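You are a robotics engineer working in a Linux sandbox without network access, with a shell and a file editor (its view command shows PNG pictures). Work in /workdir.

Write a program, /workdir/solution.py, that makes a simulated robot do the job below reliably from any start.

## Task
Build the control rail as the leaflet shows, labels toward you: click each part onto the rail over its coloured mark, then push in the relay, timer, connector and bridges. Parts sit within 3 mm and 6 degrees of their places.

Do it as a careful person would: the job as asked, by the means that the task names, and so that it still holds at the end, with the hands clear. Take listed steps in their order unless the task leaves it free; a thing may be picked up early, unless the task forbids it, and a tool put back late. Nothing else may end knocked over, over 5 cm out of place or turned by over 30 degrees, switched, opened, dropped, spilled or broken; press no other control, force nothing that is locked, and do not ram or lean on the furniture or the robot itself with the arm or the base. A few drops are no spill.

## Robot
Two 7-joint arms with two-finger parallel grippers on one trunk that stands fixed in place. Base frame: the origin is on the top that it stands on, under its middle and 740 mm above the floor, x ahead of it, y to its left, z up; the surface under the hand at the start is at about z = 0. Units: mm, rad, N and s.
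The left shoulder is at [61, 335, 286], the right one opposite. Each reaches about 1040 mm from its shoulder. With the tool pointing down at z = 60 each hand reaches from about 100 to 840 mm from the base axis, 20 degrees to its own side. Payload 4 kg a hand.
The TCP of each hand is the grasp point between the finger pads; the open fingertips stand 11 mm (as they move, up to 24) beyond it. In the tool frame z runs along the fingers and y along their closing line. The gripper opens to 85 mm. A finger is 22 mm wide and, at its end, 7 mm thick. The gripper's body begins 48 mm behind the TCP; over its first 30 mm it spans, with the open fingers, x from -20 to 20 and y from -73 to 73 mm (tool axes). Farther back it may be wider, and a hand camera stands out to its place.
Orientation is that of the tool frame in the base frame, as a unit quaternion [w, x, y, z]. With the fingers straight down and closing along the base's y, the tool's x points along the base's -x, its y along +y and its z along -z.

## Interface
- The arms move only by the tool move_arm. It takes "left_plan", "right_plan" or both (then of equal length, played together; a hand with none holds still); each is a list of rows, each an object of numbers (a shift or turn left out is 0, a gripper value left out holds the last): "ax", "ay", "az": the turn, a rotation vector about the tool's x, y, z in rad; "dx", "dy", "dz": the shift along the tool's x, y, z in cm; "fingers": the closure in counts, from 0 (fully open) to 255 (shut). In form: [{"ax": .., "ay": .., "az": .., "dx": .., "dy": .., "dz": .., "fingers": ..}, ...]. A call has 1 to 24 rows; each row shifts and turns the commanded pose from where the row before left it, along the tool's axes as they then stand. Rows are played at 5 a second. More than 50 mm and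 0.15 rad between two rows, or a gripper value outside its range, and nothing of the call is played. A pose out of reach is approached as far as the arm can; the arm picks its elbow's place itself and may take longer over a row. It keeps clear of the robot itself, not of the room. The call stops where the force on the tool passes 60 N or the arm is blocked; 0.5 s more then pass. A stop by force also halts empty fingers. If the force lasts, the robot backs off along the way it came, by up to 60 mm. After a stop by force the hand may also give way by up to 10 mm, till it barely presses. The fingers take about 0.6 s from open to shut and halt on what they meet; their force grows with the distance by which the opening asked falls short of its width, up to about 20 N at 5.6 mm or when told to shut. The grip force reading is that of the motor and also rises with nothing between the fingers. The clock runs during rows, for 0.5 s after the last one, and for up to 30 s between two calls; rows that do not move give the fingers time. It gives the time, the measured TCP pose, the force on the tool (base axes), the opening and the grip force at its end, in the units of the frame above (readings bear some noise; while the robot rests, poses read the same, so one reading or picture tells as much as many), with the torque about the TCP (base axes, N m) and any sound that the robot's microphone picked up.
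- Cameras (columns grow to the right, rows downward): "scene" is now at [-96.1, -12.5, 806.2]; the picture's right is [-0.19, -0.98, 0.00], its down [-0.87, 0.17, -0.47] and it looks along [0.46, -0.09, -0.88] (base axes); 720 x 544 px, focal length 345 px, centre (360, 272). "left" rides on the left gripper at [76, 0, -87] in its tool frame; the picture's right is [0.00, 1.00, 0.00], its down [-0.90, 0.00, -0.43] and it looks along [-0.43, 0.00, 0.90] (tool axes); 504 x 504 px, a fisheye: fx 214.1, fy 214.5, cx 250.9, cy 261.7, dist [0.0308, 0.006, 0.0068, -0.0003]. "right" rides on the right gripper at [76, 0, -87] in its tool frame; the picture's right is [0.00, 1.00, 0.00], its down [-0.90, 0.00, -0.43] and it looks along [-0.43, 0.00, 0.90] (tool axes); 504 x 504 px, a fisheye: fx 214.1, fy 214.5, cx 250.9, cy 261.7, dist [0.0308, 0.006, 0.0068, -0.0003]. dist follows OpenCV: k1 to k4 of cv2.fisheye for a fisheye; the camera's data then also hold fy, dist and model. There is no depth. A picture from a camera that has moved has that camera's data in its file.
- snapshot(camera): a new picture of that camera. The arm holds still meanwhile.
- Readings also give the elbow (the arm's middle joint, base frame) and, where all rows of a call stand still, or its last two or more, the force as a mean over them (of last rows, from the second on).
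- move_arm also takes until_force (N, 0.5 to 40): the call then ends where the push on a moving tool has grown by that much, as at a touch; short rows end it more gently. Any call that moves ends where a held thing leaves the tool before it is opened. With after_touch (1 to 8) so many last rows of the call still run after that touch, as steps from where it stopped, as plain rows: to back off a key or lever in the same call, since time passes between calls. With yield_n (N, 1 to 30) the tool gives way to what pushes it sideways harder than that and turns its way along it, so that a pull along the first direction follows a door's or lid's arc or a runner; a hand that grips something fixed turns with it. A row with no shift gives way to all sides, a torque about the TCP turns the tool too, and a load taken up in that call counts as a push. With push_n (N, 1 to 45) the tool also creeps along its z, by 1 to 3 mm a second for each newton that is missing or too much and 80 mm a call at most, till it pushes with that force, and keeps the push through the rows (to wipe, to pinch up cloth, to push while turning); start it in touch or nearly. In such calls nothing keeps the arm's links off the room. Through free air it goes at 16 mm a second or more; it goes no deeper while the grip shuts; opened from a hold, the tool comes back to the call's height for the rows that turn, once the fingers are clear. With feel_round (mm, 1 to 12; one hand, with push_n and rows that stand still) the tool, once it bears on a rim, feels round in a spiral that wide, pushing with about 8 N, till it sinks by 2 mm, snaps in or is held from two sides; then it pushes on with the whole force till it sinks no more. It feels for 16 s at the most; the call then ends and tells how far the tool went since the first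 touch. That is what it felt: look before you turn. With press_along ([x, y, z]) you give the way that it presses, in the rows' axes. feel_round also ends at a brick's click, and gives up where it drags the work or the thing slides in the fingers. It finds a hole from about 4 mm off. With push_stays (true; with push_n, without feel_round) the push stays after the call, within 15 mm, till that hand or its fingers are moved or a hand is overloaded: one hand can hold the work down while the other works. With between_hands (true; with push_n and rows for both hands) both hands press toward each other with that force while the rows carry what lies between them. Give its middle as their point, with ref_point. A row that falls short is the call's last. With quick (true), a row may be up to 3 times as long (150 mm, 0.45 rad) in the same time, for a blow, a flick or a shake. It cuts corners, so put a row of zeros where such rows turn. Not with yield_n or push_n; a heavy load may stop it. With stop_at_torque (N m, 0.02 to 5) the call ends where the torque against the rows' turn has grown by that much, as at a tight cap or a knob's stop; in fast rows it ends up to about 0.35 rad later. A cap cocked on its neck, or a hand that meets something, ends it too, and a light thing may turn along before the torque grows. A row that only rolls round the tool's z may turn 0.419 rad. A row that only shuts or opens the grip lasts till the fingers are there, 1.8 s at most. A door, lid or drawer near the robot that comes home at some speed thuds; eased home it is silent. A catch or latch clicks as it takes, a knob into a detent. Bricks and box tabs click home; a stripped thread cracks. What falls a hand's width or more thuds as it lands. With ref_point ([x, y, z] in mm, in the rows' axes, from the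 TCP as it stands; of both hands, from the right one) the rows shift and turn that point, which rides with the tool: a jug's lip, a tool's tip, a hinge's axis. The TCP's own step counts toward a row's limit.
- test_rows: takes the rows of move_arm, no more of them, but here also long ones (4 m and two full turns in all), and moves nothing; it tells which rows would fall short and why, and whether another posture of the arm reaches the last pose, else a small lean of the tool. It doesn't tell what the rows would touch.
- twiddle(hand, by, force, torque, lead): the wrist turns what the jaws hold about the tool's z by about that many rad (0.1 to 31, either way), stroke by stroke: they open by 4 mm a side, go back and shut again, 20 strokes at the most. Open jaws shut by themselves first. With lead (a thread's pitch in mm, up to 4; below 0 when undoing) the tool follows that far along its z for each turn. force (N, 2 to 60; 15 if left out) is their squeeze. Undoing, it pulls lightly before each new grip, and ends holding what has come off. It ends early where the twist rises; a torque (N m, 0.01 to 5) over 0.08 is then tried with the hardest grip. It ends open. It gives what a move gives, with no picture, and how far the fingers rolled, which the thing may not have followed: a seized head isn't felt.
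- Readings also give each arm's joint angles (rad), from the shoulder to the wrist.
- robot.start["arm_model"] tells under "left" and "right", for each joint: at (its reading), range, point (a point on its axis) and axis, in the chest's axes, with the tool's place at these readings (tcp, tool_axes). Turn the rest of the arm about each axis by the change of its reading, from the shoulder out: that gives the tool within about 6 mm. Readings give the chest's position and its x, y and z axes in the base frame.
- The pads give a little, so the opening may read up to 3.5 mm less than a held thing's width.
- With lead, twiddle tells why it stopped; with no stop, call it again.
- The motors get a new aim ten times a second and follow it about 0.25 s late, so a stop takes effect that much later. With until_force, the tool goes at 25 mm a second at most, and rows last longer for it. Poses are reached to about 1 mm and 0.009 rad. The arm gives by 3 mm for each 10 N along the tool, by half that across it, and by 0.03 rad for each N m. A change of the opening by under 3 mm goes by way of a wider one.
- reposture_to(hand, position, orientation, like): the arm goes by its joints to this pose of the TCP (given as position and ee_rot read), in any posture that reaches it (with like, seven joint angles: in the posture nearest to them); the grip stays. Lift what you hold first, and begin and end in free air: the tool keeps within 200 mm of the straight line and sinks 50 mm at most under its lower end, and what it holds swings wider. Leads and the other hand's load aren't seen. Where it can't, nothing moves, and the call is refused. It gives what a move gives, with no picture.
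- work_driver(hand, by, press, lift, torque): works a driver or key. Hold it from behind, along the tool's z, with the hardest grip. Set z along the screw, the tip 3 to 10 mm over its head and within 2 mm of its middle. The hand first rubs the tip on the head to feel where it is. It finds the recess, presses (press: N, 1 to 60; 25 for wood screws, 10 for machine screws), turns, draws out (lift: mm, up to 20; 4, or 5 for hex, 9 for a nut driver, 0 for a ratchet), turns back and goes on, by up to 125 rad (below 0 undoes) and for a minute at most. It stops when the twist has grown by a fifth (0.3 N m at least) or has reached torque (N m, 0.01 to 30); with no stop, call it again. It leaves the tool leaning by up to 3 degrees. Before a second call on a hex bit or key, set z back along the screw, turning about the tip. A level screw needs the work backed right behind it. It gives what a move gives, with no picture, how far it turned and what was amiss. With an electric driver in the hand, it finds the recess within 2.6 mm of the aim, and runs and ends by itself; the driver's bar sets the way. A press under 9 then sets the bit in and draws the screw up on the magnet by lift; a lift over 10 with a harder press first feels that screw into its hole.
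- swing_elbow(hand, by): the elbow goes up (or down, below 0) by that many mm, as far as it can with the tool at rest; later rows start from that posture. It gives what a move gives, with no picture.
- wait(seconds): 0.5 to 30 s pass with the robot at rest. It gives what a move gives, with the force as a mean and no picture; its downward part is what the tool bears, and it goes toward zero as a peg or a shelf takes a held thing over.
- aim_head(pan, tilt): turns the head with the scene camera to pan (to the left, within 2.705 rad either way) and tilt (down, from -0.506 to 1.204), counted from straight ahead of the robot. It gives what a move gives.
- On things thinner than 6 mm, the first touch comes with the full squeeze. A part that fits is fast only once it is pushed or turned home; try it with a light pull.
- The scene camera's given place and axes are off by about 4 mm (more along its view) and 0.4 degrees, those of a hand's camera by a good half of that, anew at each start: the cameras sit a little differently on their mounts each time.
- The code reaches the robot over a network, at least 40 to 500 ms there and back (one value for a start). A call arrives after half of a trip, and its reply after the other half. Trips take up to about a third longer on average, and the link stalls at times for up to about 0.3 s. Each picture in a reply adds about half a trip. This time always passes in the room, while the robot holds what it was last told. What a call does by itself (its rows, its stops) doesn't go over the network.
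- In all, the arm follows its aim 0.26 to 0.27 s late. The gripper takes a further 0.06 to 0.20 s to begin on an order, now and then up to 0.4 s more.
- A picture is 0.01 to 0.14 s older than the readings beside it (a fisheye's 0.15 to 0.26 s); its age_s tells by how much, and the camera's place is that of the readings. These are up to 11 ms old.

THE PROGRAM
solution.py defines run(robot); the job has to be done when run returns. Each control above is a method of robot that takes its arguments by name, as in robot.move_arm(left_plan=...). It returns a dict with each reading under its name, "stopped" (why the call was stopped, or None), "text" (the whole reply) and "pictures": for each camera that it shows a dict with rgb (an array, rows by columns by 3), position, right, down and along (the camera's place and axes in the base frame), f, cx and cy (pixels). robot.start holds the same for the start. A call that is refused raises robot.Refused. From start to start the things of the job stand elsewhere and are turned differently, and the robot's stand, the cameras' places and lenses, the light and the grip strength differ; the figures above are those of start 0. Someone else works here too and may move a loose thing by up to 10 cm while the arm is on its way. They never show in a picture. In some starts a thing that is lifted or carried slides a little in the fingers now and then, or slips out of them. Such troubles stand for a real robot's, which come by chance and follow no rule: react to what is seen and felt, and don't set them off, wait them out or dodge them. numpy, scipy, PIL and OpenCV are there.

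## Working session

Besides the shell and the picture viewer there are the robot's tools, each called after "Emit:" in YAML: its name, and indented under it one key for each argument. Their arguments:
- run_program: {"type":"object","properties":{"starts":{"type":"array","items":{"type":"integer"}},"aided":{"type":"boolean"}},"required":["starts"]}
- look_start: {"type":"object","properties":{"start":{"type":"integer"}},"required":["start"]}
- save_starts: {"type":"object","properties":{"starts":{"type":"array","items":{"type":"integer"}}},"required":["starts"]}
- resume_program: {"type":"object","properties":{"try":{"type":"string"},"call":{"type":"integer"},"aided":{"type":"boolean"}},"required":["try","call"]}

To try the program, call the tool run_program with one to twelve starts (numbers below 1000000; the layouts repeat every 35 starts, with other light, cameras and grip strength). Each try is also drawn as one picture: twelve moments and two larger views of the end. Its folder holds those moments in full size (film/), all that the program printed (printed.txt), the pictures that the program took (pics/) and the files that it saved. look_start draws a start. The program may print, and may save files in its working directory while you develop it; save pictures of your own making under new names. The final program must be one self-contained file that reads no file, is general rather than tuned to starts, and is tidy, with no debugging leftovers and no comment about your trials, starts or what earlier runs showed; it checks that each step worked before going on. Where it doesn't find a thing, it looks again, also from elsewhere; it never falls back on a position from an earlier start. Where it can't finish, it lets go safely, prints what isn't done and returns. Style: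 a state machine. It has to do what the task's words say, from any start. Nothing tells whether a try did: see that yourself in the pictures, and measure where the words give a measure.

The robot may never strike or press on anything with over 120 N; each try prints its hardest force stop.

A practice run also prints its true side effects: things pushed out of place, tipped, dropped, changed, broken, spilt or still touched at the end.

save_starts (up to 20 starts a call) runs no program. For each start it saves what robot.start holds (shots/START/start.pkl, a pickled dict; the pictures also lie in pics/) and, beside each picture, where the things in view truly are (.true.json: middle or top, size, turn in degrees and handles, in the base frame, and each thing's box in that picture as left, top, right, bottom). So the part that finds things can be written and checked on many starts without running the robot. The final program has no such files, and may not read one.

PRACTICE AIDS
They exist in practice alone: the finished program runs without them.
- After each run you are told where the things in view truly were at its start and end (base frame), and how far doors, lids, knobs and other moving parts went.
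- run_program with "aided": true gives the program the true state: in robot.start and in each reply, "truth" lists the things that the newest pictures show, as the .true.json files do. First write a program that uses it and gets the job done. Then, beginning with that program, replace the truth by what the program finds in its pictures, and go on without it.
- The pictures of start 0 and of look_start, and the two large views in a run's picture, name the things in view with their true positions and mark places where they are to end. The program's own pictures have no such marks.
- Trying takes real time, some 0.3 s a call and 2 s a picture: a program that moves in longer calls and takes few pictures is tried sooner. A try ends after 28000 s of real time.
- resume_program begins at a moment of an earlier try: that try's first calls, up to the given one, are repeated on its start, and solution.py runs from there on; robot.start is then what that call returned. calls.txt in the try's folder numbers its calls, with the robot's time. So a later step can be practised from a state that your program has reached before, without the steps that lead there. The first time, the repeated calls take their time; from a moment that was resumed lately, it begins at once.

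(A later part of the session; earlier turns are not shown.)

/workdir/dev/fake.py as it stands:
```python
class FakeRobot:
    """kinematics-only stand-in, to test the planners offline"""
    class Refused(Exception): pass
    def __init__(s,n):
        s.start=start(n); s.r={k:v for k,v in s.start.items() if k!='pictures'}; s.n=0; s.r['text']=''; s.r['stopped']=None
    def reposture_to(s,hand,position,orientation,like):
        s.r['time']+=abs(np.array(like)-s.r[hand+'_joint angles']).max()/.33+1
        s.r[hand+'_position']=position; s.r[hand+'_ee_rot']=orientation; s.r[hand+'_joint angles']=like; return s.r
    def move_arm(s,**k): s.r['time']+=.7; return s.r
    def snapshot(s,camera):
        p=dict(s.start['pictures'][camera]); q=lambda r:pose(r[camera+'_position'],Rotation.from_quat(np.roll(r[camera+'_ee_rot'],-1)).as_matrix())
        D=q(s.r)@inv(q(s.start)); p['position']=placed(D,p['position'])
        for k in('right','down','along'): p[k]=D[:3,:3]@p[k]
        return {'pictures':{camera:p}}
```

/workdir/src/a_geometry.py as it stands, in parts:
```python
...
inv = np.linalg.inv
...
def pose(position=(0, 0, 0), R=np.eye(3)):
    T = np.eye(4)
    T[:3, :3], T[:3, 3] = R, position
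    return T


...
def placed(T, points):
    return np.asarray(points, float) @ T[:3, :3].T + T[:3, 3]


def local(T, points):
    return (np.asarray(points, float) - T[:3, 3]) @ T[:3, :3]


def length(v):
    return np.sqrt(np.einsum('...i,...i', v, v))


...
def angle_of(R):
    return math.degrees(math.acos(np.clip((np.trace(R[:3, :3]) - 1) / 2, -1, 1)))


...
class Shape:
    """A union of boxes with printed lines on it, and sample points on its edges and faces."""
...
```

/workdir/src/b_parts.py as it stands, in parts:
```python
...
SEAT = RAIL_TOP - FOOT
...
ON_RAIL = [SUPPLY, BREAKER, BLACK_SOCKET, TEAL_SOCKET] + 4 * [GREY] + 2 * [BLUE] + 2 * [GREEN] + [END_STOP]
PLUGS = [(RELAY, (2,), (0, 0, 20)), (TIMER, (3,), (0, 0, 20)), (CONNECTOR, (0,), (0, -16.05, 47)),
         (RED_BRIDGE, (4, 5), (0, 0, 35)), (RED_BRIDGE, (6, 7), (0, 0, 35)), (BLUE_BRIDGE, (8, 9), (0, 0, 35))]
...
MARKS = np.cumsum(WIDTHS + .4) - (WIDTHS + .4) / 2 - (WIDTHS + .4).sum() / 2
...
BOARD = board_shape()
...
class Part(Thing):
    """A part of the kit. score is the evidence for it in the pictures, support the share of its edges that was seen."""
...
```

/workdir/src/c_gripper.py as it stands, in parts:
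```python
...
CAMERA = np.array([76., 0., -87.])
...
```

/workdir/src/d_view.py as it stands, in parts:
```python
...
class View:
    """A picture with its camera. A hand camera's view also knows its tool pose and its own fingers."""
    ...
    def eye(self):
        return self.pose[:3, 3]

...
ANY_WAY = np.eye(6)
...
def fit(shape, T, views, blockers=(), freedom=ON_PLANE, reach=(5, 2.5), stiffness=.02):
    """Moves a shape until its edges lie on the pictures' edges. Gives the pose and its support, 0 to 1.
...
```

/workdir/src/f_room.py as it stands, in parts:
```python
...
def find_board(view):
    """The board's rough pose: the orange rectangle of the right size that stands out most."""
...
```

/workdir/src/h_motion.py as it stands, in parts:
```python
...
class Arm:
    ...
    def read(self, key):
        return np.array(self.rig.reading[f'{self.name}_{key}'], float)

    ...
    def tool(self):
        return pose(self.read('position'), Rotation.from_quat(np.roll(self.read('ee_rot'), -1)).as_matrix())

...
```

View /workdir/v/end.png

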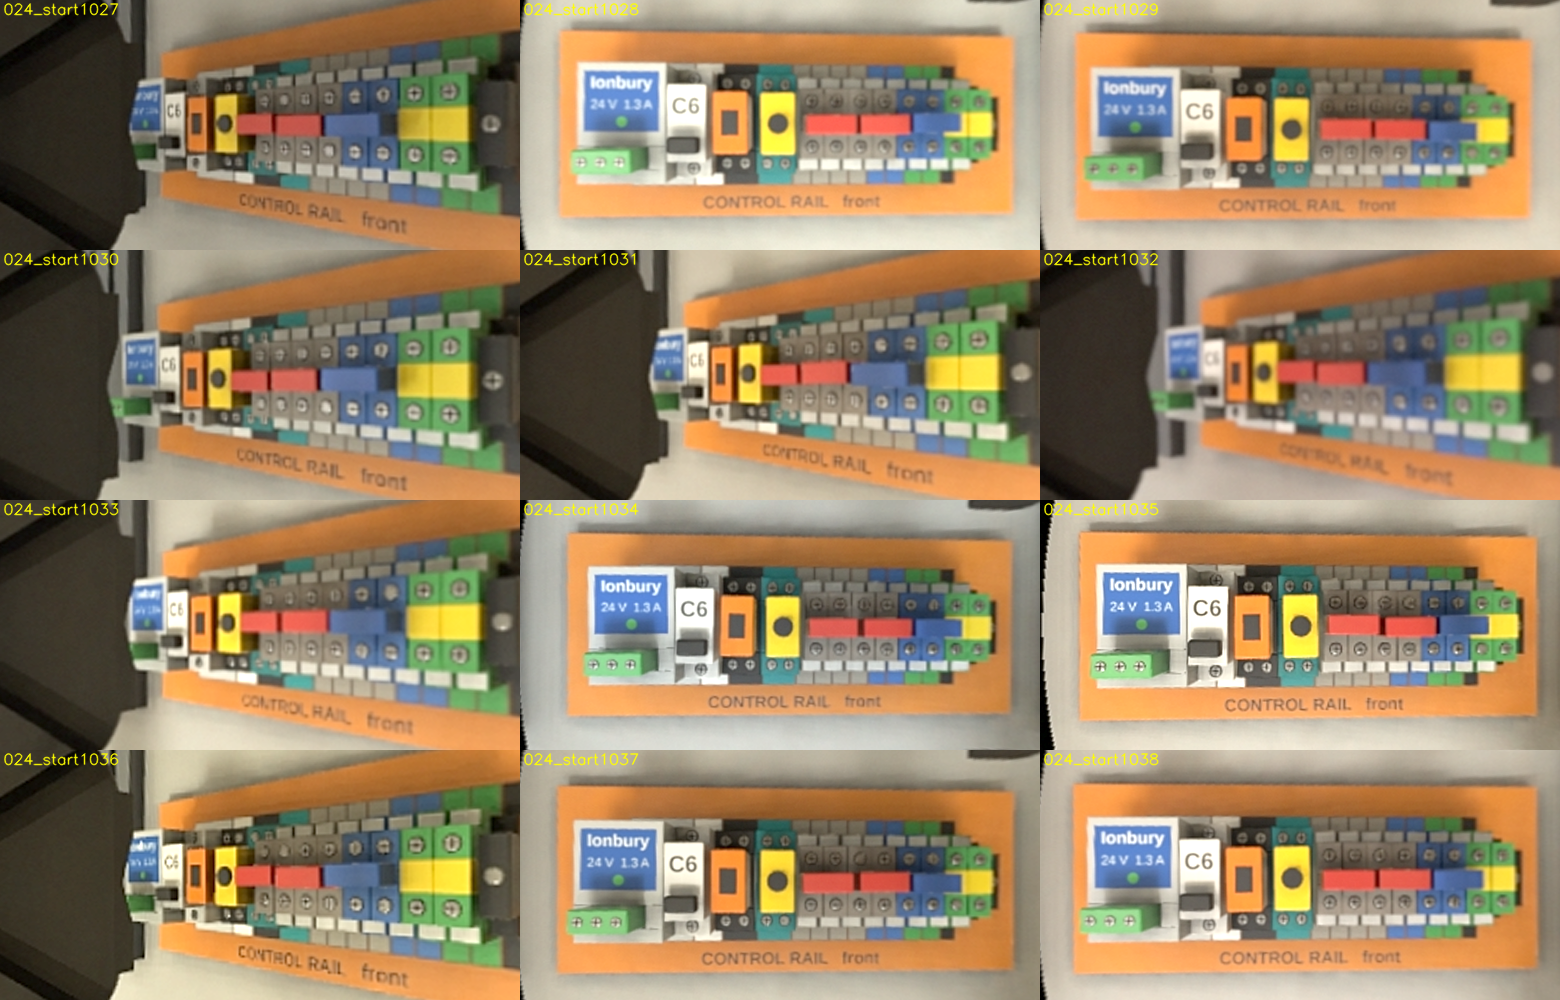

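Emit:
run_program:
  starts: [1039,1040,1041,1042,1043,1044,1045,1046,1047,1048,1049,1051]

```text
start 1039: the program ran to its end; ended at 1328 s after 901 calls; force stops 0; side effects: none; picture: runs/025_start1039/film.png
truly, at the start (base frame, mm): red bridge middle [208.0, 73.0, 5.0], turned 152.0 degrees; red bridge middle [197.0, 143.0, 5.0], turned -56.0 degrees; blue bridge middle [329.0, 347.0, 5.0], turned 110.0 degrees; power supply middle [431.0, -142.0, 28.0], turned -44.0 degrees; circuit breaker middle [504.0, -379.0, 32.0], turned 8.0 degrees; black relay socket middle [148.0, -276.0, 14.0], turned -172.0 degrees; teal timer socket middle [432.0, -529.0, 14.0], turned -6.0 degrees; grey rail terminal middle [408.0, 290.0, 27.0], turned -90.0 degrees; grey rail terminal middle [431.0, 400.0, 23.0], turned -107.0 degrees; grey rail terminal middle [528.0, 217.0, 23.0], turned -149.0 degrees; grey rail terminal middle [425.0, -47.0, 23.0], turned -70.0 degrees; blue rail terminal middle [112.0, 243.0, 23.0], turned -7.0 degrees; blue rail terminal middle [429.0, 20.0, 23.0], turned 82.0 degrees; green rail terminal middle [408.0, 218.0, 27.0], turned -90.0 degrees; green rail terminal middle [548.0, 364.0, 23.0], turned 68.0 degrees; end stop middle [195.0, -58.0, 19.0], turned -62.0 degrees
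truly, at the end (base frame, mm): red bridge middle [310.0, -108.0, 62.0], turned 91.0 degrees; red bridge middle [310.0, -83.0, 62.0], turned 90.0 degrees; blue bridge middle [310.0, -134.0, 62.0], turned -90.0 degrees; power supply middle [309.0, 12.0, 42.0], turned -90.0 degrees; circuit breaker middle [309.0, -17.0, 45.0], turned -90.0 degrees; black relay socket middle [310.0, -38.0, 28.0], turned 90.0 degrees; teal timer socket middle [310.0, -60.0, 28.0], turned 90.0 degrees; grey rail terminal middle [310.0, -90.0, 37.0], turned -91.0 degrees; grey rail terminal middle [310.0, -115.0, 37.0], turned 90.0 degrees; grey rail terminal middle [310.0, -102.0, 37.0], turned 90.0 degrees; grey rail terminal middle [310.0, -78.0, 37.0], turned -90.0 degrees; blue rail terminal middle [310.0, -140.0, 37.0], turned -90.0 degrees; blue rail terminal middle [310.0, -127.0, 37.0], turned 90.0 degrees; green rail terminal middle [310.0, -152.0, 37.0], turned -90.0 degrees; green rail terminal middle [310.0, -164.0, 37.0], turned 91.0 degrees; end stop middle [310.0, -176.0, 33.0], turned -90.0 degrees
Setback: the power supply is not where it was.
The control rail is built.

start 1040: the program ran to its end; ended at 1567 s after 926 calls; force stops 0; side effects: none; picture: runs/025_start1040/film.png
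truly, at the start (base frame, mm): red bridge middle [493.0, 218.0, 5.0], turned -37.0 degrees; red bridge middle [195.0, 22.0, 5.0], turned 71.0 degrees; blue bridge middle [463.0, 175.0, 5.0], turned 9.0 degrees; power supply middle [402.0, -558.0, 28.0], turned -160.0 degrees; circuit breaker middle [203.0, -544.0, 32.0], turned -119.0 degrees; black relay socket middle [526.0, -403.0, 14.0], turned -98.0 degrees; teal timer socket middle [385.0, -392.0, 18.0], turned -90.0 degrees; grey rail terminal middle [571.0, 225.0, 23.0], turned -54.0 degrees; grey rail terminal middle [287.0, 367.0, 23.0], turned 59.0 degrees; grey rail terminal middle [534.0, 351.0, 23.0], turned -91.0 degrees; grey rail terminal middle [445.0, 15.0, 23.0], turned 23.0 degrees; blue rail terminal middle [497.0, 262.0, 23.0], turned -82.0 degrees; blue rail terminal middle [127.0, 112.0, 23.0], turned 21.0 degrees; green rail terminal middle [84.0, 238.0, 23.0], turned 93.0 degrees; green rail terminal middle [191.0, 297.0, 23.0], turned -92.0 degrees; end stop middle [143.0, -103.0, 19.0], turned 129.0 degrees
truly, at the end (base frame, mm): red bridge middle [310.0, -109.0, 62.0], turned 90.0 degrees; red bridge middle [311.0, -84.0, 62.0], turned 90.0 degrees; blue bridge middle [311.0, -134.0, 62.0], turned -89.0 degrees; power supply middle [310.0, 12.0, 42.0], turned -90.0 degrees; circuit breaker middle [310.0, -18.0, 45.0], turned -90.0 degrees; black relay socket middle [310.0, -38.0, 28.0], turned -90.0 degrees; teal timer socket middle [310.0, -60.0, 28.0], turned -90.0 degrees; grey rail terminal middle [310.0, -103.0, 37.0], turned 90.0 degrees; grey rail terminal middle [310.0, -115.0, 37.0], turned -90.0 degrees; grey rail terminal middle [310.0, -90.0, 37.0], turned -89.0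 degrees; grey rail terminal middle [310.0, -78.0, 37.0], turned 91.0 degrees; blue rail terminal middle [310.0, -128.0, 37.0], turned -91.0 degrees; blue rail terminal middle [310.0, -140.0, 37.0], turned -90.0 degrees; green rail terminal middle [310.0, -165.0, 37.0], turned -90.0 degrees; green rail terminal middle [310.0, -152.0, 37.0], turned -90.0 degrees; end stop middle [310.0, -176.0, 33.0], turned 90.0 degrees
Setback: the teal socket has slid in the hand.
The control rail is built.

start 1041: the program ran to its end; ended at 1224 s after 855 calls; force stops 0; side effects: none; picture: runs/025_start1041/film.png
truly, at the start (base frame, mm): red bridge middle [462.0, 77.0, 5.0], turned 82.0 degrees; red bridge middle [396.0, -54.0, 5.0], turned -113.0 degrees; blue bridge middle [444.0, 15.0, 5.0], turned -148.0 degrees; power supply middle [433.0, -517.0, 28.0], turned 157.0 degrees; circuit breaker middle [133.0, -254.0, 32.0], turned 6.0 degrees; black relay socket middle [421.0, -226.0, 14.0], turned 143.0 degrees; teal timer socket middle [357.0, -542.0, 14.0], turned -56.0 degrees; grey rail terminal middle [322.0, 352.0, 6.0], turned -81.0 degrees; grey rail terminal middle [524.0, 336.0, 23.0], turned 23.0 degrees; grey rail terminal middle [408.0, 182.0, 27.0], turned -90.0 degrees; grey rail terminal middle [454.0, -57.0, 23.0], turned 119.0 degrees; blue rail terminal middle [408.0, 254.0, 27.0], turned -90.0 degrees; blue rail terminal middle [525.0, 244.0, 23.0], turned 174.0 degrees; green rail terminal middle [168.0, 250.0, 23.0], turned -79.0 degrees; green rail terminal middle [61.0, 139.0, 23.0], turned -117.0 degrees; end stop middle [572.0, 294.0, 19.0], turned -20.0 degrees
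truly, at the end (base frame, mm): red bridge middle [310.0, -109.0, 62.0], turned 90.0 degrees; red bridge middle [310.0, -85.0, 62.0], turned 90.0 degrees; blue bridge middle [310.0, -134.0, 62.0], turned 90.0 degrees; power supply middle [310.0, 12.0, 42.0], turned -90.0 degrees; circuit breaker middle [310.0, -18.0, 45.0], turned -90.0 degrees; black relay socket middle [310.0, -38.0, 28.0], turned 90.0 degrees; teal timer socket middle [310.0, -61.0, 28.0], turned 90.0 degrees; grey rail terminal middle [310.0, -115.0, 37.0], turned -90.0 degrees; grey rail terminal middle [310.0, -103.0, 37.0], turned -90.0 degrees; grey rail terminal middle [310.0, -90.0, 37.0], turned -90.0 degrees; grey rail terminal middle [310.0, -78.0, 37.0], turned 90.0 degrees; blue rail terminal middle [310.0, -128.0, 37.0], turned -90.0 degrees; blue rail terminal middle [310.0, -140.0, 37.0], turned 91.0 degrees; green rail terminal middle [310.0, -165.0, 37.0], turned -90.0 degrees; green rail terminal middle [310.0, -152.0, 37.0], turned 90.0 degrees; end stop middle [310.0, -176.0, 33.0], turned -90.0 degrees
The control rail is built.

start 1042: the program ran to its end; ended at 1443 s after 919 calls; force stops 0; side effects: none; picture: runs/025_start1042/film.png
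truly, at the start (base frame, mm): red bridge middle [195.0, 375.0, 5.0], turned 134.0 degrees; red bridge middle [397.0, 289.0, 16.0], turned 180.0 degrees; blue bridge middle [227.0, 7.0, 5.0], turned -97.0 degrees; power supply middle [426.0, -131.0, 28.0], turned 119.0 degrees; circuit breaker middle [270.0, -572.0, 32.0], turned 134.0 degrees; black relay socket middle [165.0, -274.0, 14.0], turned 54.0 degrees; teal timer socket middle [221.0, -479.0, 14.0], turned 89.0 degrees; grey rail terminal middle [69.0, 226.0, 23.0], turned 23.0 degrees; grey rail terminal middle [209.0, 152.0, 23.0], turned -135.0 degrees; grey rail terminal middle [511.0, 210.0, 23.0], turned 105.0 degrees; grey rail terminal middle [521.0, 286.0, 23.0], turned 79.0 degrees; blue rail terminal middle [435.0, 56.0, 23.0], turned 64.0 degrees; blue rail terminal middle [331.0, 409.0, 23.0], turned 172.0 degrees; green rail terminal middle [408.0, 218.0, 27.0], turned -90.0 degrees; green rail terminal middle [131.0, 51.0, 23.0], turned 174.0 degrees; end stop middle [410.0, 404.0, 19.0], turned -17.0 degrees
truly, at the end (base frame, mm): red bridge middle [310.0, -85.0, 62.0], turned 90.0 degrees; red bridge middle [310.0, -109.0, 62.0], turned 90.0 degrees; blue bridge middle [310.0, -134.0, 62.0], turned 90.0 degrees; power supply middle [310.0, 12.0, 42.0], turned -90.0 degrees; circuit breaker middle [310.0, -18.0, 45.0], turned -90.0 degrees; black relay socket middle [310.0, -39.0, 28.0], turned -90.0 degrees; teal timer socket middle [310.0, -61.0, 28.0], turned 90.0 degrees; grey rail terminal middle [310.0, -115.0, 37.0], turned 90.0 degrees; grey rail terminal middle [310.0, -103.0, 37.0], turned 90.0 degrees; grey rail terminal middle [310.0, -78.0, 37.0], turned 90.0 degrees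; grey rail terminal middle [310.0, -90.0, 37.0], turned 90.0 degrees; blue rail terminal middle [310.0, -128.0, 37.0], turned 90.0 degrees; blue rail terminal middle [310.0, -140.0, 37.0], turned 90.0 degrees; green rail terminal middle [310.0, -152.0, 37.0], turned -90.0 degrees; green rail terminal middle [310.0, -165.0, 37.0], turned 90.0 degrees; end stop middle [310.0, -176.0, 33.0], turned -90.0 degrees
The control rail is built.

start 1043: the program ran to its end; ended at 1830 s after 993 calls; force stops 0; side effects: none; picture: runs/025_start1043/film.png
truly, at the start (base frame, mm): red bridge middle [99.0, 215.0, 5.0], turned 62.0 degrees; red bridge middle [212.0, -161.0, 5.0], turned 166.0 degrees; blue bridge middle [444.0, -54.0, 5.0], turned -18.0 degrees; power supply middle [437.0, -241.0, 28.0], turned 79.0 degrees; circuit breaker middle [162.0, -350.0, 32.0], turned -74.0 degrees; black relay socket middle [438.0, -142.0, 14.0], turned -133.0 degrees; teal timer socket middle [175.0, -280.0, 14.0], turned -87.0 degrees; grey rail terminal middle [121.0, 9.0, 23.0], turned 46.0 degrees; grey rail terminal middle [613.0, 116.0, 23.0], turned 39.0 degrees; grey rail terminal middle [119.0, 116.0, 23.0], turned -155.0 degrees; grey rail terminal middle [167.0, 102.0, 23.0], turned -166.0 degrees; blue rail terminal middle [216.0, 269.0, 23.0], turned -78.0 degrees; blue rail terminal middle [97.0, -38.0, 23.0], turned 88.0 degrees; green rail terminal middle [564.0, 265.0, 23.0], turned 83.0 degrees; green rail terminal middle [322.0, 118.0, 27.0], turned -90.0 degrees; end stop middle [530.0, 95.0, 19.0], turned -4.0 degrees
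truly, at the end (base frame, mm): red bridge middle [309.0, -209.0, 62.0], turned 90.0 degrees; red bridge middle [309.0, -184.0, 62.0], turned 90.0 degrees; blue bridge middle [309.0, -233.0, 62.0], turned -90.0 degrees; power supply middle [310.0, -88.0, 42.0], turned -90.0 degrees; circuit breaker middle [310.0, -118.0, 45.0], turned -90.0 degrees; black relay socket middle [310.0, -138.0, 28.0], turned -90.0 degrees; teal timer socket middle [310.0, -161.0, 28.0], turned 90.0 degrees; grey rail terminal middle [310.0, -190.0, 37.0], turned -90.0 degrees; grey rail terminal middle [310.0, -178.0, 37.0], turned -90.0 degrees; grey rail terminal middle [310.0, -215.0, 37.0], turned 90.0 degrees; grey rail terminal middle [310.0, -203.0, 37.0], turned 90.0 degrees; blue rail terminal middle [310.0, -227.0, 37.0], turned -90.0 degrees; blue rail terminal middle [310.0, -240.0, 37.0], turned -90.0 degrees; green rail terminal middle [310.0, -252.0, 37.0], turned 90.0 degrees; green rail terminal middle [310.0, -265.0, 37.0], turned -90.0 degrees; end stop middle [310.0, -276.0, 33.0], turned 90.0 degrees
Setback: the fingers closed to 0 mm on the blue bridge.
The control rail is built.

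start 1044: the program ran to its end; ended at 1859 s after 1134 calls; force stops 0; side effects: none; picture: runs/025_start1044/film.png
truly, at the start (base frame, mm): red bridge middle [93.0, 22.0, 5.0], turned -36.0 degrees; red bridge middle [192.0, -145.0, 5.0], turned 140.0 degrees; blue bridge middle [198.0, 37.0, 5.0], turned 122.0 degrees; power supply middle [445.0, -268.0, 28.0], turned -14.0 degrees; circuit breaker middle [562.0, -526.0, 32.0], turned -158.0 degrees; black relay socket middle [173.0, -435.0, 14.0], turned -7.0 degrees; teal timer socket middle [448.0, -189.0, 14.0], turned 59.0 degrees; grey rail terminal middle [375.0, 3.0, 23.0], turned -95.0 degrees; grey rail terminal middle [441.0, -11.0, 23.0], turned -111.0 degrees; grey rail terminal middle [511.0, 248.0, 23.0], turned 52.0 degrees; grey rail terminal middle [126.0, 219.0, 23.0], turned -88.0 degrees; blue rail terminal middle [115.0, 84.0, 23.0], turned -89.0 degrees; blue rail terminal middle [377.0, 271.0, 23.0], turned -149.0 degrees; green rail terminal middle [203.0, 256.0, 23.0], turned -89.0 degrees; green rail terminal middle [183.0, 85.0, 23.0], turned -115.0 degrees; end stop middle [422.0, -98.0, 19.0], turned 147.0 degrees
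truly, at the end (base frame, mm): red bridge middle [310.0, -209.0, 62.0], turned 91.0 degrees; red bridge middle [309.0, -184.0, 62.0], turned 90.0 degrees; blue bridge middle [309.0, -234.0, 62.0], turned 90.0 degrees; power supply middle [310.0, -88.0, 42.0], turned -90.0 degrees; circuit breaker middle [310.0, -118.0, 45.0], turned -90.0 degrees; black relay socket middle [310.0, -138.0, 28.0], turned 90.0 degrees; teal timer socket middle [310.0, -160.0, 28.0], turned 90.0 degrees; grey rail terminal middle [310.0, -190.0, 37.0], turned -90.0 degrees; grey rail terminal middle [310.0, -203.0, 37.0], turned -90.0 degrees; grey rail terminal middle [310.0, -178.0, 37.0], turned -90.0 degrees; grey rail terminal middle [310.0, -215.0, 37.0], turned -90.0 degrees; blue rail terminal middle [310.0, -240.0, 37.0], turned 90.0 degrees; blue rail terminal middle [310.0, -227.0, 37.0], turned 91.0 degrees; green rail terminal middle [310.0, -265.0, 37.0], turned -90.0 degrees; green rail terminal middle [310.0, -252.0, 37.0], turned -89.0 degrees; end stop middle [310.0, -276.0, 33.0], turned 90.0 degrees
Setback: the power supply has slid in the hand.
Setback: the green terminal has slid in the hand.
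Setback: the timer has slid in the hand.
Setback: the left arm finds no way to [ 164. -365.  110.].
Setback: the left arm was stopped: stopped (left hand): the held thing left the tool; the commanded pose is now the measured one.
Setback: the fingers closed to 0 mm on the red bridge.
Setback: the right arm was stopped: stopped (right hand): the held thing left the tool; the commanded pose is now the measured one.
The control rail is built.

start 1045: the program ran to its end; ended at 1876 s after 1013 calls; force stops 0; side effects: none; picture: runs/025_start1045/film.png
truly, at the start (base frame, mm): red bridge middle [62.0, 572.0, 5.0], turned 180.0 degrees; red bridge middle [142.0, 561.0, 5.0], turned 177.0 degrees; blue bridge middle [139.0, 284.0, 5.0], turned -177.0 degrees; power supply middle [23.0, -101.0, 28.0], turned -106.0 degrees; circuit breaker middle [92.0, 41.0, 32.0], turned 18.0 degrees; black relay socket middle [376.0, 180.0, 14.0], turned -149.0 degrees; teal timer socket middle [332.0, -281.0, 14.0], turned -111.0 degrees; grey rail terminal middle [382.0, 334.0, 6.0], turned 131.0 degrees; grey rail terminal middle [316.0, 592.0, 23.0], turned 84.0 degrees; grey rail terminal middle [500.0, 492.0, 23.0], turned 169.0 degrees; grey rail terminal middle [437.0, 513.0, 23.0], turned -43.0 degrees; blue rail terminal middle [145.0, 384.0, 23.0], turned -150.0 degrees; blue rail terminal middle [420.0, 606.0, 23.0], turned -36.0 degrees; green rail terminal middle [439.0, 421.0, 23.0], turned -39.0 degrees; green rail terminal middle [139.0, 495.0, 23.0], turned -159.0 degrees; end stop middle [136.0, 172.0, 19.0], turned 131.0 degrees
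truly, at the end (base frame, mm): red bridge middle [261.0, 142.0, 62.0], turned 90.0 degrees; red bridge middle [261.0, 166.0, 62.0], turned 90.0 degrees; blue bridge middle [260.0, 117.0, 62.0], turned 90.0 degrees; power supply middle [260.0, 262.0, 42.0], turned -90.0 degrees; circuit breaker middle [260.0, 233.0, 45.0], turned -90.0 degrees; black relay socket middle [260.0, 212.0, 28.0], turned 90.0 degrees; teal timer socket middle [260.0, 190.0, 28.0], turned -90.0 degrees; grey rail terminal middle [260.0, 135.0, 37.0], turned 90.0 degrees; grey rail terminal middle [260.0, 148.0, 37.0], turned -90.0 degrees; grey rail terminal middle [260.0, 172.0, 37.0], turned 90.0 degrees; grey rail terminal middle [260.0, 160.0, 37.0], turned -90.0 degrees; blue rail terminal middle [260.0, 110.0, 37.0], turned 90.0 degrees; blue rail terminal middle [260.0, 123.0, 37.0], turned -90.0 degrees; green rail terminal middle [260.0, 98.0, 37.0], turned -90.0 degrees; green rail terminal middle [260.0, 86.0, 37.0], turned 90.0 degrees; end stop middle [260.0, 74.0, 33.0], turned 90.0 degrees
Setback: the red bridge has slid in the hand.
Setback: the right arm finds no way to [142. 291. 112.].
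The control rail is built.

start 1046: the program ran to its end; ended at 1675 s after 919 calls; force stops 0; side effects: none; picture: runs/025_start1046/film.png
truly, at the start (base frame, mm): red bridge middle [159.0, 181.0, 5.0], turned -70.0 degrees; red bridge middle [467.0, 310.0, 5.0], turned 175.0 degrees; blue bridge middle [413.0, 405.0, 16.0], turned 0.0 degrees; power supply middle [434.0, 19.0, 28.0], turned 96.0 degrees; circuit breaker middle [125.0, -190.0, 32.0], turned 112.0 degrees; black relay socket middle [271.0, -366.0, 14.0], turned 106.0 degrees; teal timer socket middle [505.0, -314.0, 11.0], turned -22.0 degrees; grey rail terminal middle [214.0, 525.0, 23.0], turned -67.0 degrees; grey rail terminal middle [90.0, 220.0, 23.0], turned -15.0 degrees; grey rail terminal middle [502.0, 510.0, 23.0], turned 27.0 degrees; grey rail terminal middle [421.0, 215.0, 23.0], turned -132.0 degrees; blue rail terminal middle [205.0, 389.0, 23.0], turned 171.0 degrees; blue rail terminal middle [180.0, 301.0, 23.0], turned -18.0 degrees; green rail terminal middle [343.0, 520.0, 23.0], turned -105.0 degrees; green rail terminal middle [414.0, 151.0, 23.0], turned 24.0 degrees; end stop middle [153.0, 77.0, 19.0], turned 78.0 degrees
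truly, at the end (base frame, mm): red bridge middle [310.0, 65.0, 62.0], turned 90.0 degrees; red bridge middle [311.0, 41.0, 62.0], turned 90.0 degrees; blue bridge middle [310.0, 17.0, 62.0], turned -90.0 degrees; power supply middle [310.0, 162.0, 42.0], turned -90.0 degrees; circuit breaker middle [310.0, 132.0, 45.0], turned -91.0 degrees; black relay socket middle [310.0, 112.0, 28.0], turned -90.0 degrees; teal timer socket middle [310.0, 90.0, 28.0], turned 90.0 degrees; grey rail terminal middle [310.0, 47.0, 37.0], turned 90.0 degrees; grey rail terminal middle [310.0, 35.0, 37.0], turned -90.0 degrees; grey rail terminal middle [310.0, 60.0, 37.0], turned 90.0 degrees; grey rail terminal middle [310.0, 72.0, 37.0], turned -90.0 degrees; blue rail terminal middle [310.0, 10.0, 37.0], turned 90.0 degrees; blue rail terminal middle [310.0, 23.0, 37.0], turned -90.0 degrees; green rail terminal middle [310.0, -2.0, 37.0], turned 90.0 degrees; green rail terminal middle [310.0, -15.0, 37.0], turned -90.0 degrees; end stop middle [310.0, -26.0, 33.0], turned -90.0 degrees
The control rail is built.

start 1047: the program ran to its end; ended at 1378 s after 917 calls; force stops 0; side effects: none; picture: runs/025_start1047/film.png
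truly, at the start (base frame, mm): red bridge middle [142.0, 259.0, 5.0], turned -50.0 degrees; red bridge middle [415.0, 77.0, 5.0], turned 66.0 degrees; blue bridge middle [400.0, 138.0, 5.0], turned 94.0 degrees; power supply middle [471.0, -336.0, 28.0], turned 62.0 degrees; circuit breaker middle [319.0, -376.0, 36.0], turned -95.0 degrees; black relay socket middle [164.0, -123.0, 14.0], turned 61.0 degrees; teal timer socket middle [486.0, -442.0, 14.0], turned 58.0 degrees; grey rail terminal middle [215.0, 403.0, 23.0], turned 147.0 degrees; grey rail terminal middle [103.0, 88.0, 23.0], turned 38.0 degrees; grey rail terminal middle [559.0, 294.0, 23.0], turned 159.0 degrees; grey rail terminal middle [430.0, -4.0, 23.0], turned 18.0 degrees; blue rail terminal middle [387.0, 424.0, 23.0], turned -105.0 degrees; blue rail terminal middle [460.0, 235.0, 23.0], turned -176.0 degrees; green rail terminal middle [145.0, 198.0, 23.0], turned 108.0 degrees; green rail terminal middle [178.0, 79.0, 23.0], turned 50.0 degrees; end stop middle [143.0, 308.0, 19.0], turned -118.0 degrees
truly, at the end (base frame, mm): red bridge middle [311.0, -59.0, 62.0], turned -90.0 degrees; red bridge middle [310.0, -35.0, 62.0], turned 90.0 degrees; blue bridge middle [311.0, -84.0, 62.0], turned 90.0 degrees; power supply middle [310.0, 62.0, 42.0], turned -90.0 degrees; circuit breaker middle [310.0, 32.0, 45.0], turned -90.0 degrees; black relay socket middle [310.0, 12.0, 28.0], turned -90.0 degrees; teal timer socket middle [310.0, -10.0, 28.0], turned 90.0 degrees; grey rail terminal middle [310.0, -65.0, 37.0], turned 90.0 degrees; grey rail terminal middle [310.0, -40.0, 37.0], turned 90.0 degrees; grey rail terminal middle [310.0, -53.0, 37.0], turned -90.0 degrees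; grey rail terminal middle [310.0, -28.0, 37.0], turned 90.0 degrees; blue rail terminal middle [310.0, -90.0, 37.0], turned 90.0 degrees; blue rail terminal middle [310.0, -78.0, 37.0], turned 90.0 degrees; green rail terminal middle [310.0, -115.0, 37.0], turned 90.0 degrees; green rail terminal middle [310.0, -102.0, 37.0], turned 90.0 degrees; end stop middle [310.0, -126.0, 33.0], turned -90.0 degrees
Setback: the breaker has slid in the hand.
The control rail is built.

start 1048: the program ran to its end; ended at 1584 s after 924 calls; force stops 0; side effects: none; picture: runs/025_start1048/film.png
truly, at the start (base frame, mm): red bridge middle [265.0, 374.0, 5.0], turned 53.0 degrees; red bridge middle [485.0, 349.0, 5.0], turned 6.0 degrees; blue bridge middle [463.0, -8.0, 5.0], turned -48.0 degrees; power supply middle [385.0, -292.0, 32.0], turned -90.0 degrees; circuit breaker middle [163.0, -339.0, 32.0], turned 73.0 degrees; black relay socket middle [159.0, -76.0, 14.0], turned 132.0 degrees; teal timer socket middle [470.0, -486.0, 14.0], turned -164.0 degrees; grey rail terminal middle [144.0, 295.0, 23.0], turned 12.0 degrees; grey rail terminal middle [146.0, 0.0, 23.0], turned 140.0 degrees; grey rail terminal middle [376.0, 430.0, 23.0], turned -149.0 degrees; grey rail terminal middle [218.0, -24.0, 23.0], turned 177.0 degrees; blue rail terminal middle [482.0, 280.0, 23.0], turned -18.0 degrees; blue rail terminal middle [436.0, 421.0, 23.0], turned 131.0 degrees; green rail terminal middle [449.0, 52.0, 23.0], turned -80.0 degrees; green rail terminal middle [126.0, 92.0, 23.0], turned -83.0 degrees; end stop middle [424.0, -105.0, 19.0], turned -26.0 degrees
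truly, at the end (base frame, mm): red bridge middle [310.0, -108.0, 62.0], turned 90.0 degrees; red bridge middle [311.0, -84.0, 62.0], turned 90.0 degrees; blue bridge middle [310.0, -134.0, 62.0], turned 90.0 degrees; power supply middle [310.0, 12.0, 42.0], turned -90.0 degrees; circuit breaker middle [310.0, -18.0, 45.0], turned -90.0 degrees; black relay socket middle [310.0, -38.0, 28.0], turned -90.0 degrees; teal timer socket middle [310.0, -60.0, 28.0], turned -90.0 degrees; grey rail terminal middle [310.0, -115.0, 37.0], turned -90.0 degrees; grey rail terminal middle [310.0, -78.0, 37.0], turned 90.0 degrees; grey rail terminal middle [310.0, -103.0, 37.0], turned -90.0 degrees; grey rail terminal middle [310.0, -90.0, 37.0], turned 90.0 degrees; blue rail terminal middle [310.0, -140.0, 37.0], turned 90.0 degrees; blue rail terminal middle [310.0, -127.0, 37.0], turned 90.0 degrees; green rail terminal middle [310.0, -152.0, 37.0], turned -90.0 degrees; green rail terminal middle [310.0, -165.0, 37.0], turned 90.0 degrees; end stop middle [310.0, -176.0, 33.0], turned 90.0 degrees
Setback: the right arm finds no way to [141. 294. 112.].
The control rail is built.

start 1049: the program ran to its end; ended at 1485 s after 999 calls; force stops 0; side effects: none; picture: runs/025_start1049/film.png
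truly, at the start (base frame, mm): red bridge middle [156.0, 245.0, 5.0], turned 178.0 degrees; red bridge middle [383.0, 333.0, 5.0], turned 180.0 degrees; blue bridge middle [282.0, 366.0, 5.0], turned -143.0 degrees; power supply middle [385.0, -292.0, 32.0], turned -90.0 degrees; circuit breaker middle [420.0, -180.0, 32.0], turned 174.0 degrees; black relay socket middle [121.0, -243.0, 14.0], turned -178.0 degrees; teal timer socket middle [507.0, -367.0, 14.0], turned 42.0 degrees; grey rail terminal middle [430.0, 43.0, 23.0], turned -46.0 degrees; grey rail terminal middle [210.0, 357.0, 23.0], turned -142.0 degrees; grey rail terminal middle [513.0, 185.0, 23.0], turned 118.0 degrees; grey rail terminal middle [158.0, -50.0, 23.0], turned -145.0 degrees; blue rail terminal middle [552.0, 268.0, 23.0], turned -176.0 degrees; blue rail terminal middle [161.0, 100.0, 23.0], turned -56.0 degrees; green rail terminal middle [436.0, 371.0, 23.0], turned 98.0 degrees; green rail terminal middle [50.0, 115.0, 23.0], turned 3.0 degrees; end stop middle [462.0, -96.0, 19.0], turned -157.0 degrees
truly, at the end (base frame, mm): red bridge middle [310.0, -109.0, 62.0], turned 90.0 degrees; red bridge middle [309.0, -85.0, 62.0], turned 90.0 degrees; blue bridge middle [310.0, -134.0, 62.0], turned 90.0 degrees; power supply middle [310.0, 11.0, 42.0], turned -90.0 degrees; circuit breaker middle [310.0, -18.0, 45.0], turned -91.0 degrees; black relay socket middle [310.0, -39.0, 28.0], turned -91.0 degrees; teal timer socket middle [310.0, -61.0, 28.0], turned 90.0 degrees; grey rail terminal middle [310.0, -78.0, 37.0], turned -90.0 degrees; grey rail terminal middle [310.0, -115.0, 37.0], turned -90.0 degrees; grey rail terminal middle [310.0, -91.0, 37.0], turned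 90.0 degrees; grey rail terminal middle [310.0, -103.0, 37.0], turned -90.0 degrees; blue rail terminal middle [310.0, -140.0, 37.0], turned -90.0 degrees; blue rail terminal middle [310.0, -128.0, 37.0], turned -90.0 degrees; green rail terminal middle [310.0, -153.0, 37.0], turned 90.0 degrees; green rail terminal middle [310.0, -165.0, 37.0], turned -90.0 degrees; end stop middle [310.0, -176.0, 33.0], turned -90.0 degrees
Setback: the blue terminal has slid in the hand.
Setback: the green terminal has slid in the hand.
Setback: the relay has slid in the hand.
The control rail is built.

start 1051: the program ran to its end; ended at 1512 s after 986 calls; force stops 0; side effects: none; picture: runs/025_start1051/film.png
truly, at the start (base frame, mm): red bridge middle [528.0, 210.0, 5.0], turned 169.0 degrees; red bridge middle [166.0, -113.0, 5.0], turned 56.0 degrees; blue bridge middle [641.0, 181.0, 5.0], turned 85.0 degrees; power supply middle [423.0, -115.0, 28.0], turned 157.0 degrees; circuit breaker middle [161.0, -243.0, 32.0], turned 4.0 degrees; black relay socket middle [205.0, -380.0, 14.0], turned -20.0 degrees; teal timer socket middle [362.0, -545.0, 14.0], turned 14.0 degrees; grey rail terminal middle [111.0, 77.0, 23.0], turned 45.0 degrees; grey rail terminal middle [199.0, 65.0, 23.0], turned 103.0 degrees; grey rail terminal middle [475.0, 189.0, 23.0], turned -139.0 degrees; grey rail terminal middle [404.0, 17.0, 23.0], turned 160.0 degrees; blue rail terminal middle [471.0, 366.0, 23.0], turned 147.0 degrees; blue rail terminal middle [409.0, 353.0, 23.0], turned 58.0 degrees; green rail terminal middle [180.0, 140.0, 23.0], turned 12.0 degrees; green rail terminal middle [89.0, 142.0, 23.0], turned 170.0 degrees; end stop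 middle [152.0, 280.0, 19.0], turned 31.0 degrees
truly, at the end (base frame, mm): red bridge middle [310.0, -84.0, 62.0], turned 90.0 degrees; red bridge middle [310.0, -109.0, 62.0], turned 90.0 degrees; blue bridge middle [310.0, -133.0, 62.0], turned -90.0 degrees; power supply middle [310.0, 12.0, 42.0], turned -91.0 degrees; circuit breaker middle [310.0, -18.0, 45.0], turned -90.0 degrees; black relay socket middle [310.0, -38.0, 28.0], turned 90.0 degrees; teal timer socket middle [310.0, -60.0, 28.0], turned 89.0 degrees; grey rail terminal middle [310.0, -115.0, 37.0], turned 90.0 degrees; grey rail terminal middle [310.0, -78.0, 37.0], turned 90.0 degrees; grey rail terminal middle [310.0, -90.0, 37.0], turned -90.0 degrees; grey rail terminal middle [310.0, -103.0, 37.0], turned 90.0 degrees; blue rail terminal middle [310.0, -127.0, 37.0], turned 90.0 degrees; blue rail terminal middle [310.0, -140.0, 37.0], turned -90.0 degrees; green rail terminal middle [310.0, -152.0, 37.0], turned -90.0 degrees; green rail terminal middle [310.0, -165.0, 37.0], turned 90.0 degrees; end stop middle [310.0, -176.0, 33.0], turned -89.0 degrees
The control rail is built.
```

```bash
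cd /workdir; python dev/endsheet.py 025
```

```text
(no output)
```

View /workdir/v/end.png

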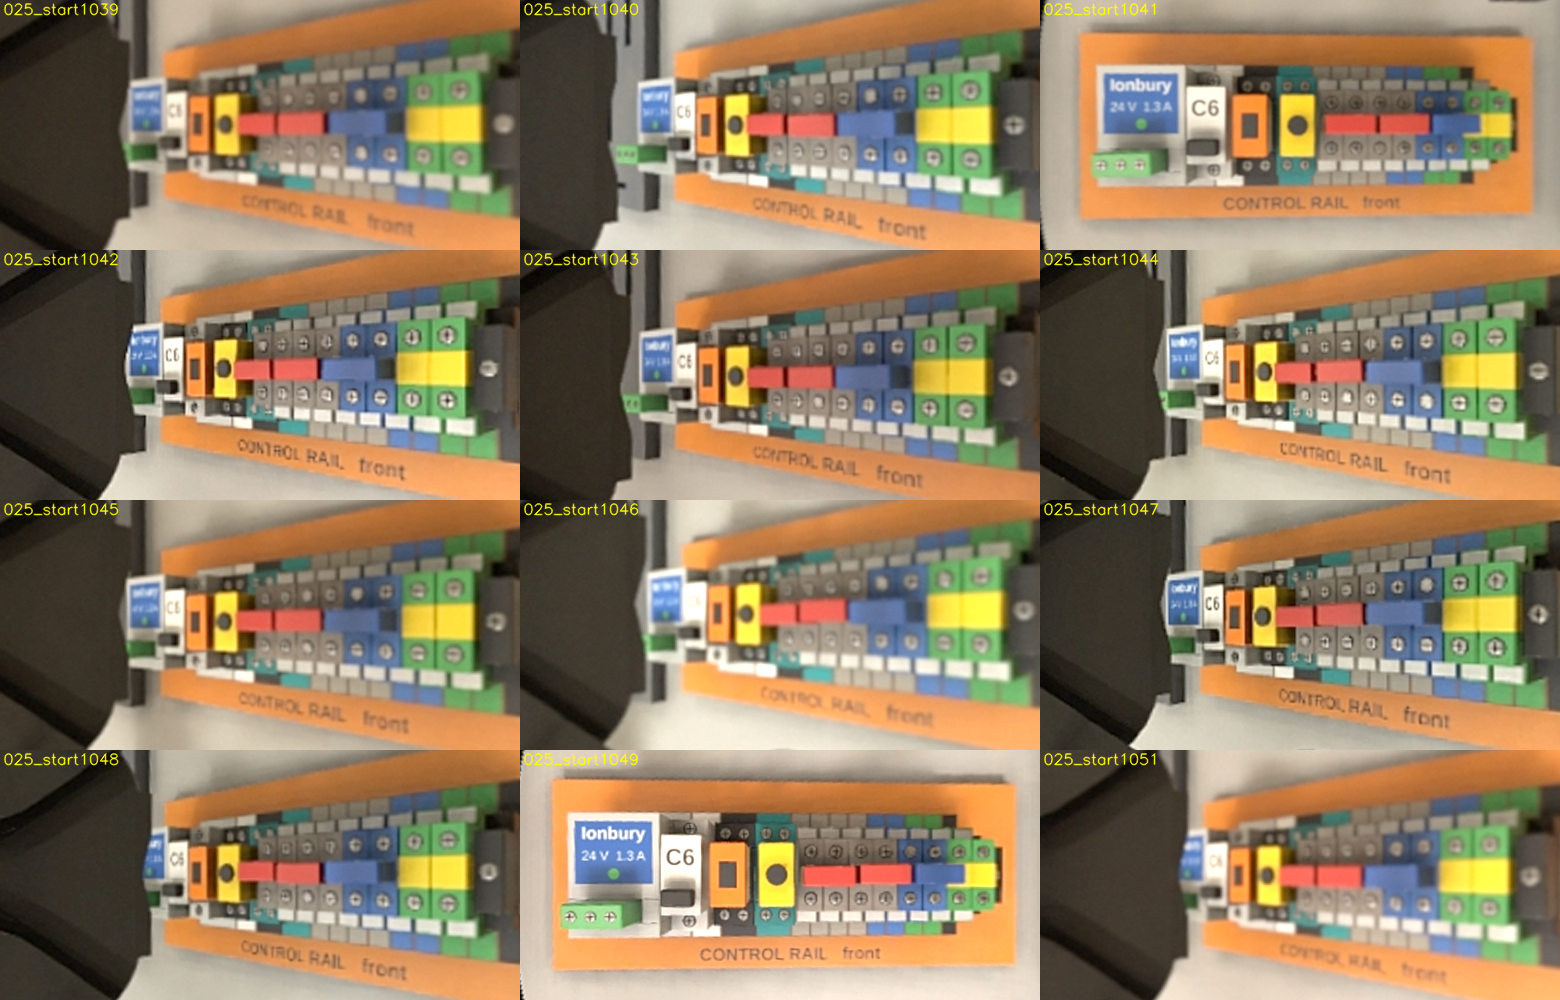

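```bash
cd /workdir && cat > dev/plugs.py <<'E'
"""plugs.py RUNPREFIX... : relay, timer, connector against their places, from the last open-handed views over the rail"""
import sys; ARGS=sys.argv[1:]
exec(open('/workdir/dev/dv.py').read())
CAM=pose(CAMERA,Rotation.from_matrix(np.array([[0,1,0],[-.9,0,-.43],[-.43,0,.9]]).T).as_matrix())
def load(f):
    c=json.load(open(f[:-4]+'.json')); c['rgb']=cv2.imread(f)[...,::-1]; g=View(c).given
    return View(c,np.eye(4),g@inv(CAM),85.)
rail=[pose((m,0,SEAT)) for m in MARKS]
allp=list(zip(ON_RAIL,rail))+[(k,pose(np.mean([rail[i][:3,3] for i in h],0)+s)) for k,h,s in PLUGS]
boxes=list(zip(BOARD.lo,BOARD.hi))+[(lo+T[:3,3],hi+T[:3,3]) for k,T in allp[:13] for lo,hi in zip(k.shape.lo,k.shape.hi)]
WHOLE=Shape(boxes,step=4.); worst=np.zeros(2)
for r in sorted(sum([glob.glob('/workdir/runs/%s_*'%a) for a in ARGS],[])):
    if not os.path.exists(r+'/calls.txt'): continue
    calls=[l.split()[3] for l in open(r+'/calls.txt')]+['reposture_to']
    snaps=[i for i,c in enumerate(calls) if c=='snapshot']
    pics=sorted((p for p in glob.glob(r+'/pics/*.png') if int(os.path.basename(p).split('_')[0])),key=lambda p:int(os.path.basename(p).split('_')[0]))
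    assert len(pics)==len(snaps),(len(pics),len(snaps))
    V=[load(p) for i,p in list(zip(snaps,pics))[-50:] if calls[i+1]=='reposture_to' and set(calls[i-8:i])=={'move_arm'}]
    V=[v for v in V if v.tool[2,2]<-.98 and v.tool[2,3]<135][-4:]
    g=[fit(BOARD,b,[v],reach=(8,5,2.5)) for v in V[-3:] for b in [find_board(v)] if b is not None]
    B=max(g,key=lambda x:x[1])[0]; parts=[Part(k,B@T) for k,T in allp]
    for v in V:
        T,s=fit(WHOLE,B,[v],parts[13:],ANY_WAY,(8,5,3,2)); v.pose=B@inv(T)@v.pose
    out=[]
    for p in parts[13:16]:
        T,s=fit(p.shape,p.pose,V,[o for o in parts if o is not p],ANY_WAY,(5,3,2),.1)
        d=local(p.pose,placed(T,p.shape.middle))-p.shape.middle; a=angle_of(inv(p.pose)@T)
        out.append('%s %.1fmm dz%+.1f %.1fdeg s%.2f'%(p.kind.name[:5],length(d),d[2],a,s)); worst=np.maximum(worst,(length(d),a))
    print(os.path.basename(r)[9:],len(V),' | '.join(out))
print('worst',worst)
E
python dev/plugs.py 023 024 025
```

```text
1015 4 relay 1.0mm dz+0.5 4.9deg s0.75 | timer 0.9mm dz+0.8 2.5deg s0.63 | conne 1.0mm dz+0.2 4.1deg s0.38
1022 4 relay 0.9mm dz+0.2 2.4deg s0.71 | timer 2.0mm dz+1.6 5.1deg s0.52 | conne 1.2mm dz+1.1 1.9deg s0.43
1023 4 relay 0.8mm dz+0.4 2.6deg s0.72 | timer 1.4mm dz+1.2 4.4deg s0.63 | conne 1.5mm dz+1.5 1.4deg s0.53
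1026 4 relay 3.4mm dz+1.6 8.2deg s0.68 | timer 2.2mm dz-0.5 5.8deg s0.58 | conne 1.3mm dz-0.2 8.1deg s0.40
1027 4 relay 1.2mm dz+0.9 3.8deg s0.70 | timer 0.8mm dz+0.5 2.9deg s0.71 | conne 1.3mm dz+1.2 2.2deg s0.53
1028 4 relay 3.1mm dz+2.9 3.3deg s0.56 | timer 0.9mm dz+0.7 3.9deg s0.43 | conne 3.6mm dz-2.2 9.8deg s0.37
1029 4 relay 6.0mm dz+3.3 17.5deg s0.49 | timer 1.2mm dz+0.2 4.0deg s0.40 | conne 1.0mm dz+0.6 7.2deg s0.38
1030 4 relay 0.3mm dz+0.1 1.1deg s0.74 | timer 1.0mm dz+0.7 0.9deg s0.70 | conne 1.3mm dz+1.3 3.4deg s0.49
1031 4 relay 0.4mm dz+0.1 1.1deg s0.74 | timer 0.8mm dz+0.4 1.4deg s0.71 | conne 1.1mm dz+1.1 2.2deg s0.49
1032 4 relay 0.4mm dz-0.1 0.4deg s0.70 | timer 1.2mm dz-0.2 4.0deg s0.59 | conne 1.3mm dz+0.9 3.8deg s0.42
1033 4 relay 0.7mm dz-0.2 1.2deg s0.70 | timer 0.7mm dz-0.1 0.6deg s0.59 | conne 1.5mm dz+1.4 2.3deg s0.44
1034 4 relay 0.2mm dz+0.0 0.9deg s0.71 | timer 1.0mm dz+0.9 1.6deg s0.60 | conne 0.8mm dz+0.7 8.1deg s0.43
1035 4 relay 1.1mm dz+0.3 1.7deg s0.72 | timer 1.2mm dz-0.6 1.7deg s0.54 | conne 1.1mm dz+1.0 2.8deg s0.44
1036 4 relay 0.8mm dz+0.6 2.7deg s0.73 | timer 0.8mm dz+0.2 3.7deg s0.60 | conne 1.5mm dz-0.8 3.7deg s0.43
1037 4 relay 1.1mm dz+1.0 0.9deg s0.72 | timer 0.5mm dz+0.2 1.2deg s0.55 | conne 1.3mm dz+0.6 7.6deg s0.41
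1038 4 relay 1.1mm dz+1.0 1.0deg s0.69 | timer 1.3mm dz+0.3 1.5deg s0.54 | conne 1.3mm dz+1.1 2.0deg s0.41
1039 4 relay 0.4mm dz+0.4 1.5deg s0.62 | timer 1.5mm dz+0.5 2.4deg s0.42 | conne 1.3mm dz+0.5 5.1deg s0.36
1040 4 relay 1.2mm dz+1.1 1.2deg s0.72 | timer 0.8mm dz+0.5 2.7deg s0.68 | conne 1.6mm dz+1.3 4.3deg s0.47
1041 4 relay 0.7mm dz+0.3 1.4deg s0.66 | timer 0.7mm dz-0.5 1.3deg s0.47 | conne 2.0mm dz+1.9 3.6deg s0.35
1042 4 relay 0.7mm dz+0.3 2.6deg s0.74 | timer 1.0mm dz-0.7 3.7deg s0.60 | conne 1.1mm dz+0.8 6.7deg s0.50
1043 4 relay 1.8mm dz+1.5 3.5deg s0.73 | timer 1.8mm dz+1.6 3.0deg s0.72 | conne 1.4mm dz+1.2 4.0deg s0.52
1044 2 relay 1.3mm dz+0.6 2.9deg s0.71 | timer 0.7mm dz-0.2 3.4deg s0.72 | conne 2.0mm dz-1.1 5.1deg s0.52
1045 4 relay 1.6mm dz+1.4 3.8deg s0.73 | timer 0.5mm dz+0.4 1.7deg s0.55 | conne 0.9mm dz-0.7 9.3deg s0.46
1046 4 relay 0.7mm dz+0.4 2.3deg s0.66 | timer 1.6mm dz-0.5 2.2deg s0.49 | conne 1.2mm dz+1.2 2.0deg s0.43
1047 4 relay 1.1mm dz+1.0 1.0deg s0.59 | timer 1.8mm dz+1.1 5.0deg s0.48 | conne 1.6mm dz+1.3 4.1deg s0.36
1048 4 relay 3.4mm dz+3.3 0.8deg s0.58 | timer 0.9mm dz-0.4 1.7deg s0.46 | conne 2.7mm dz+2.4 4.1deg s0.40
1049 4 relay 1.3mm dz+1.3 0.4deg s0.71 | timer 0.2mm dz-0.2 0.9deg s0.53 | conne 0.8mm dz+0.6 2.1deg s0.41
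1051 4 relay 3.0mm dz-0.4 8.2deg s0.57 | timer 1.6mm dz+1.5 4.3deg s0.45 | conne 4.3mm dz-2.8 9.9deg s0.37
worst [ 5.96 17.52]
```

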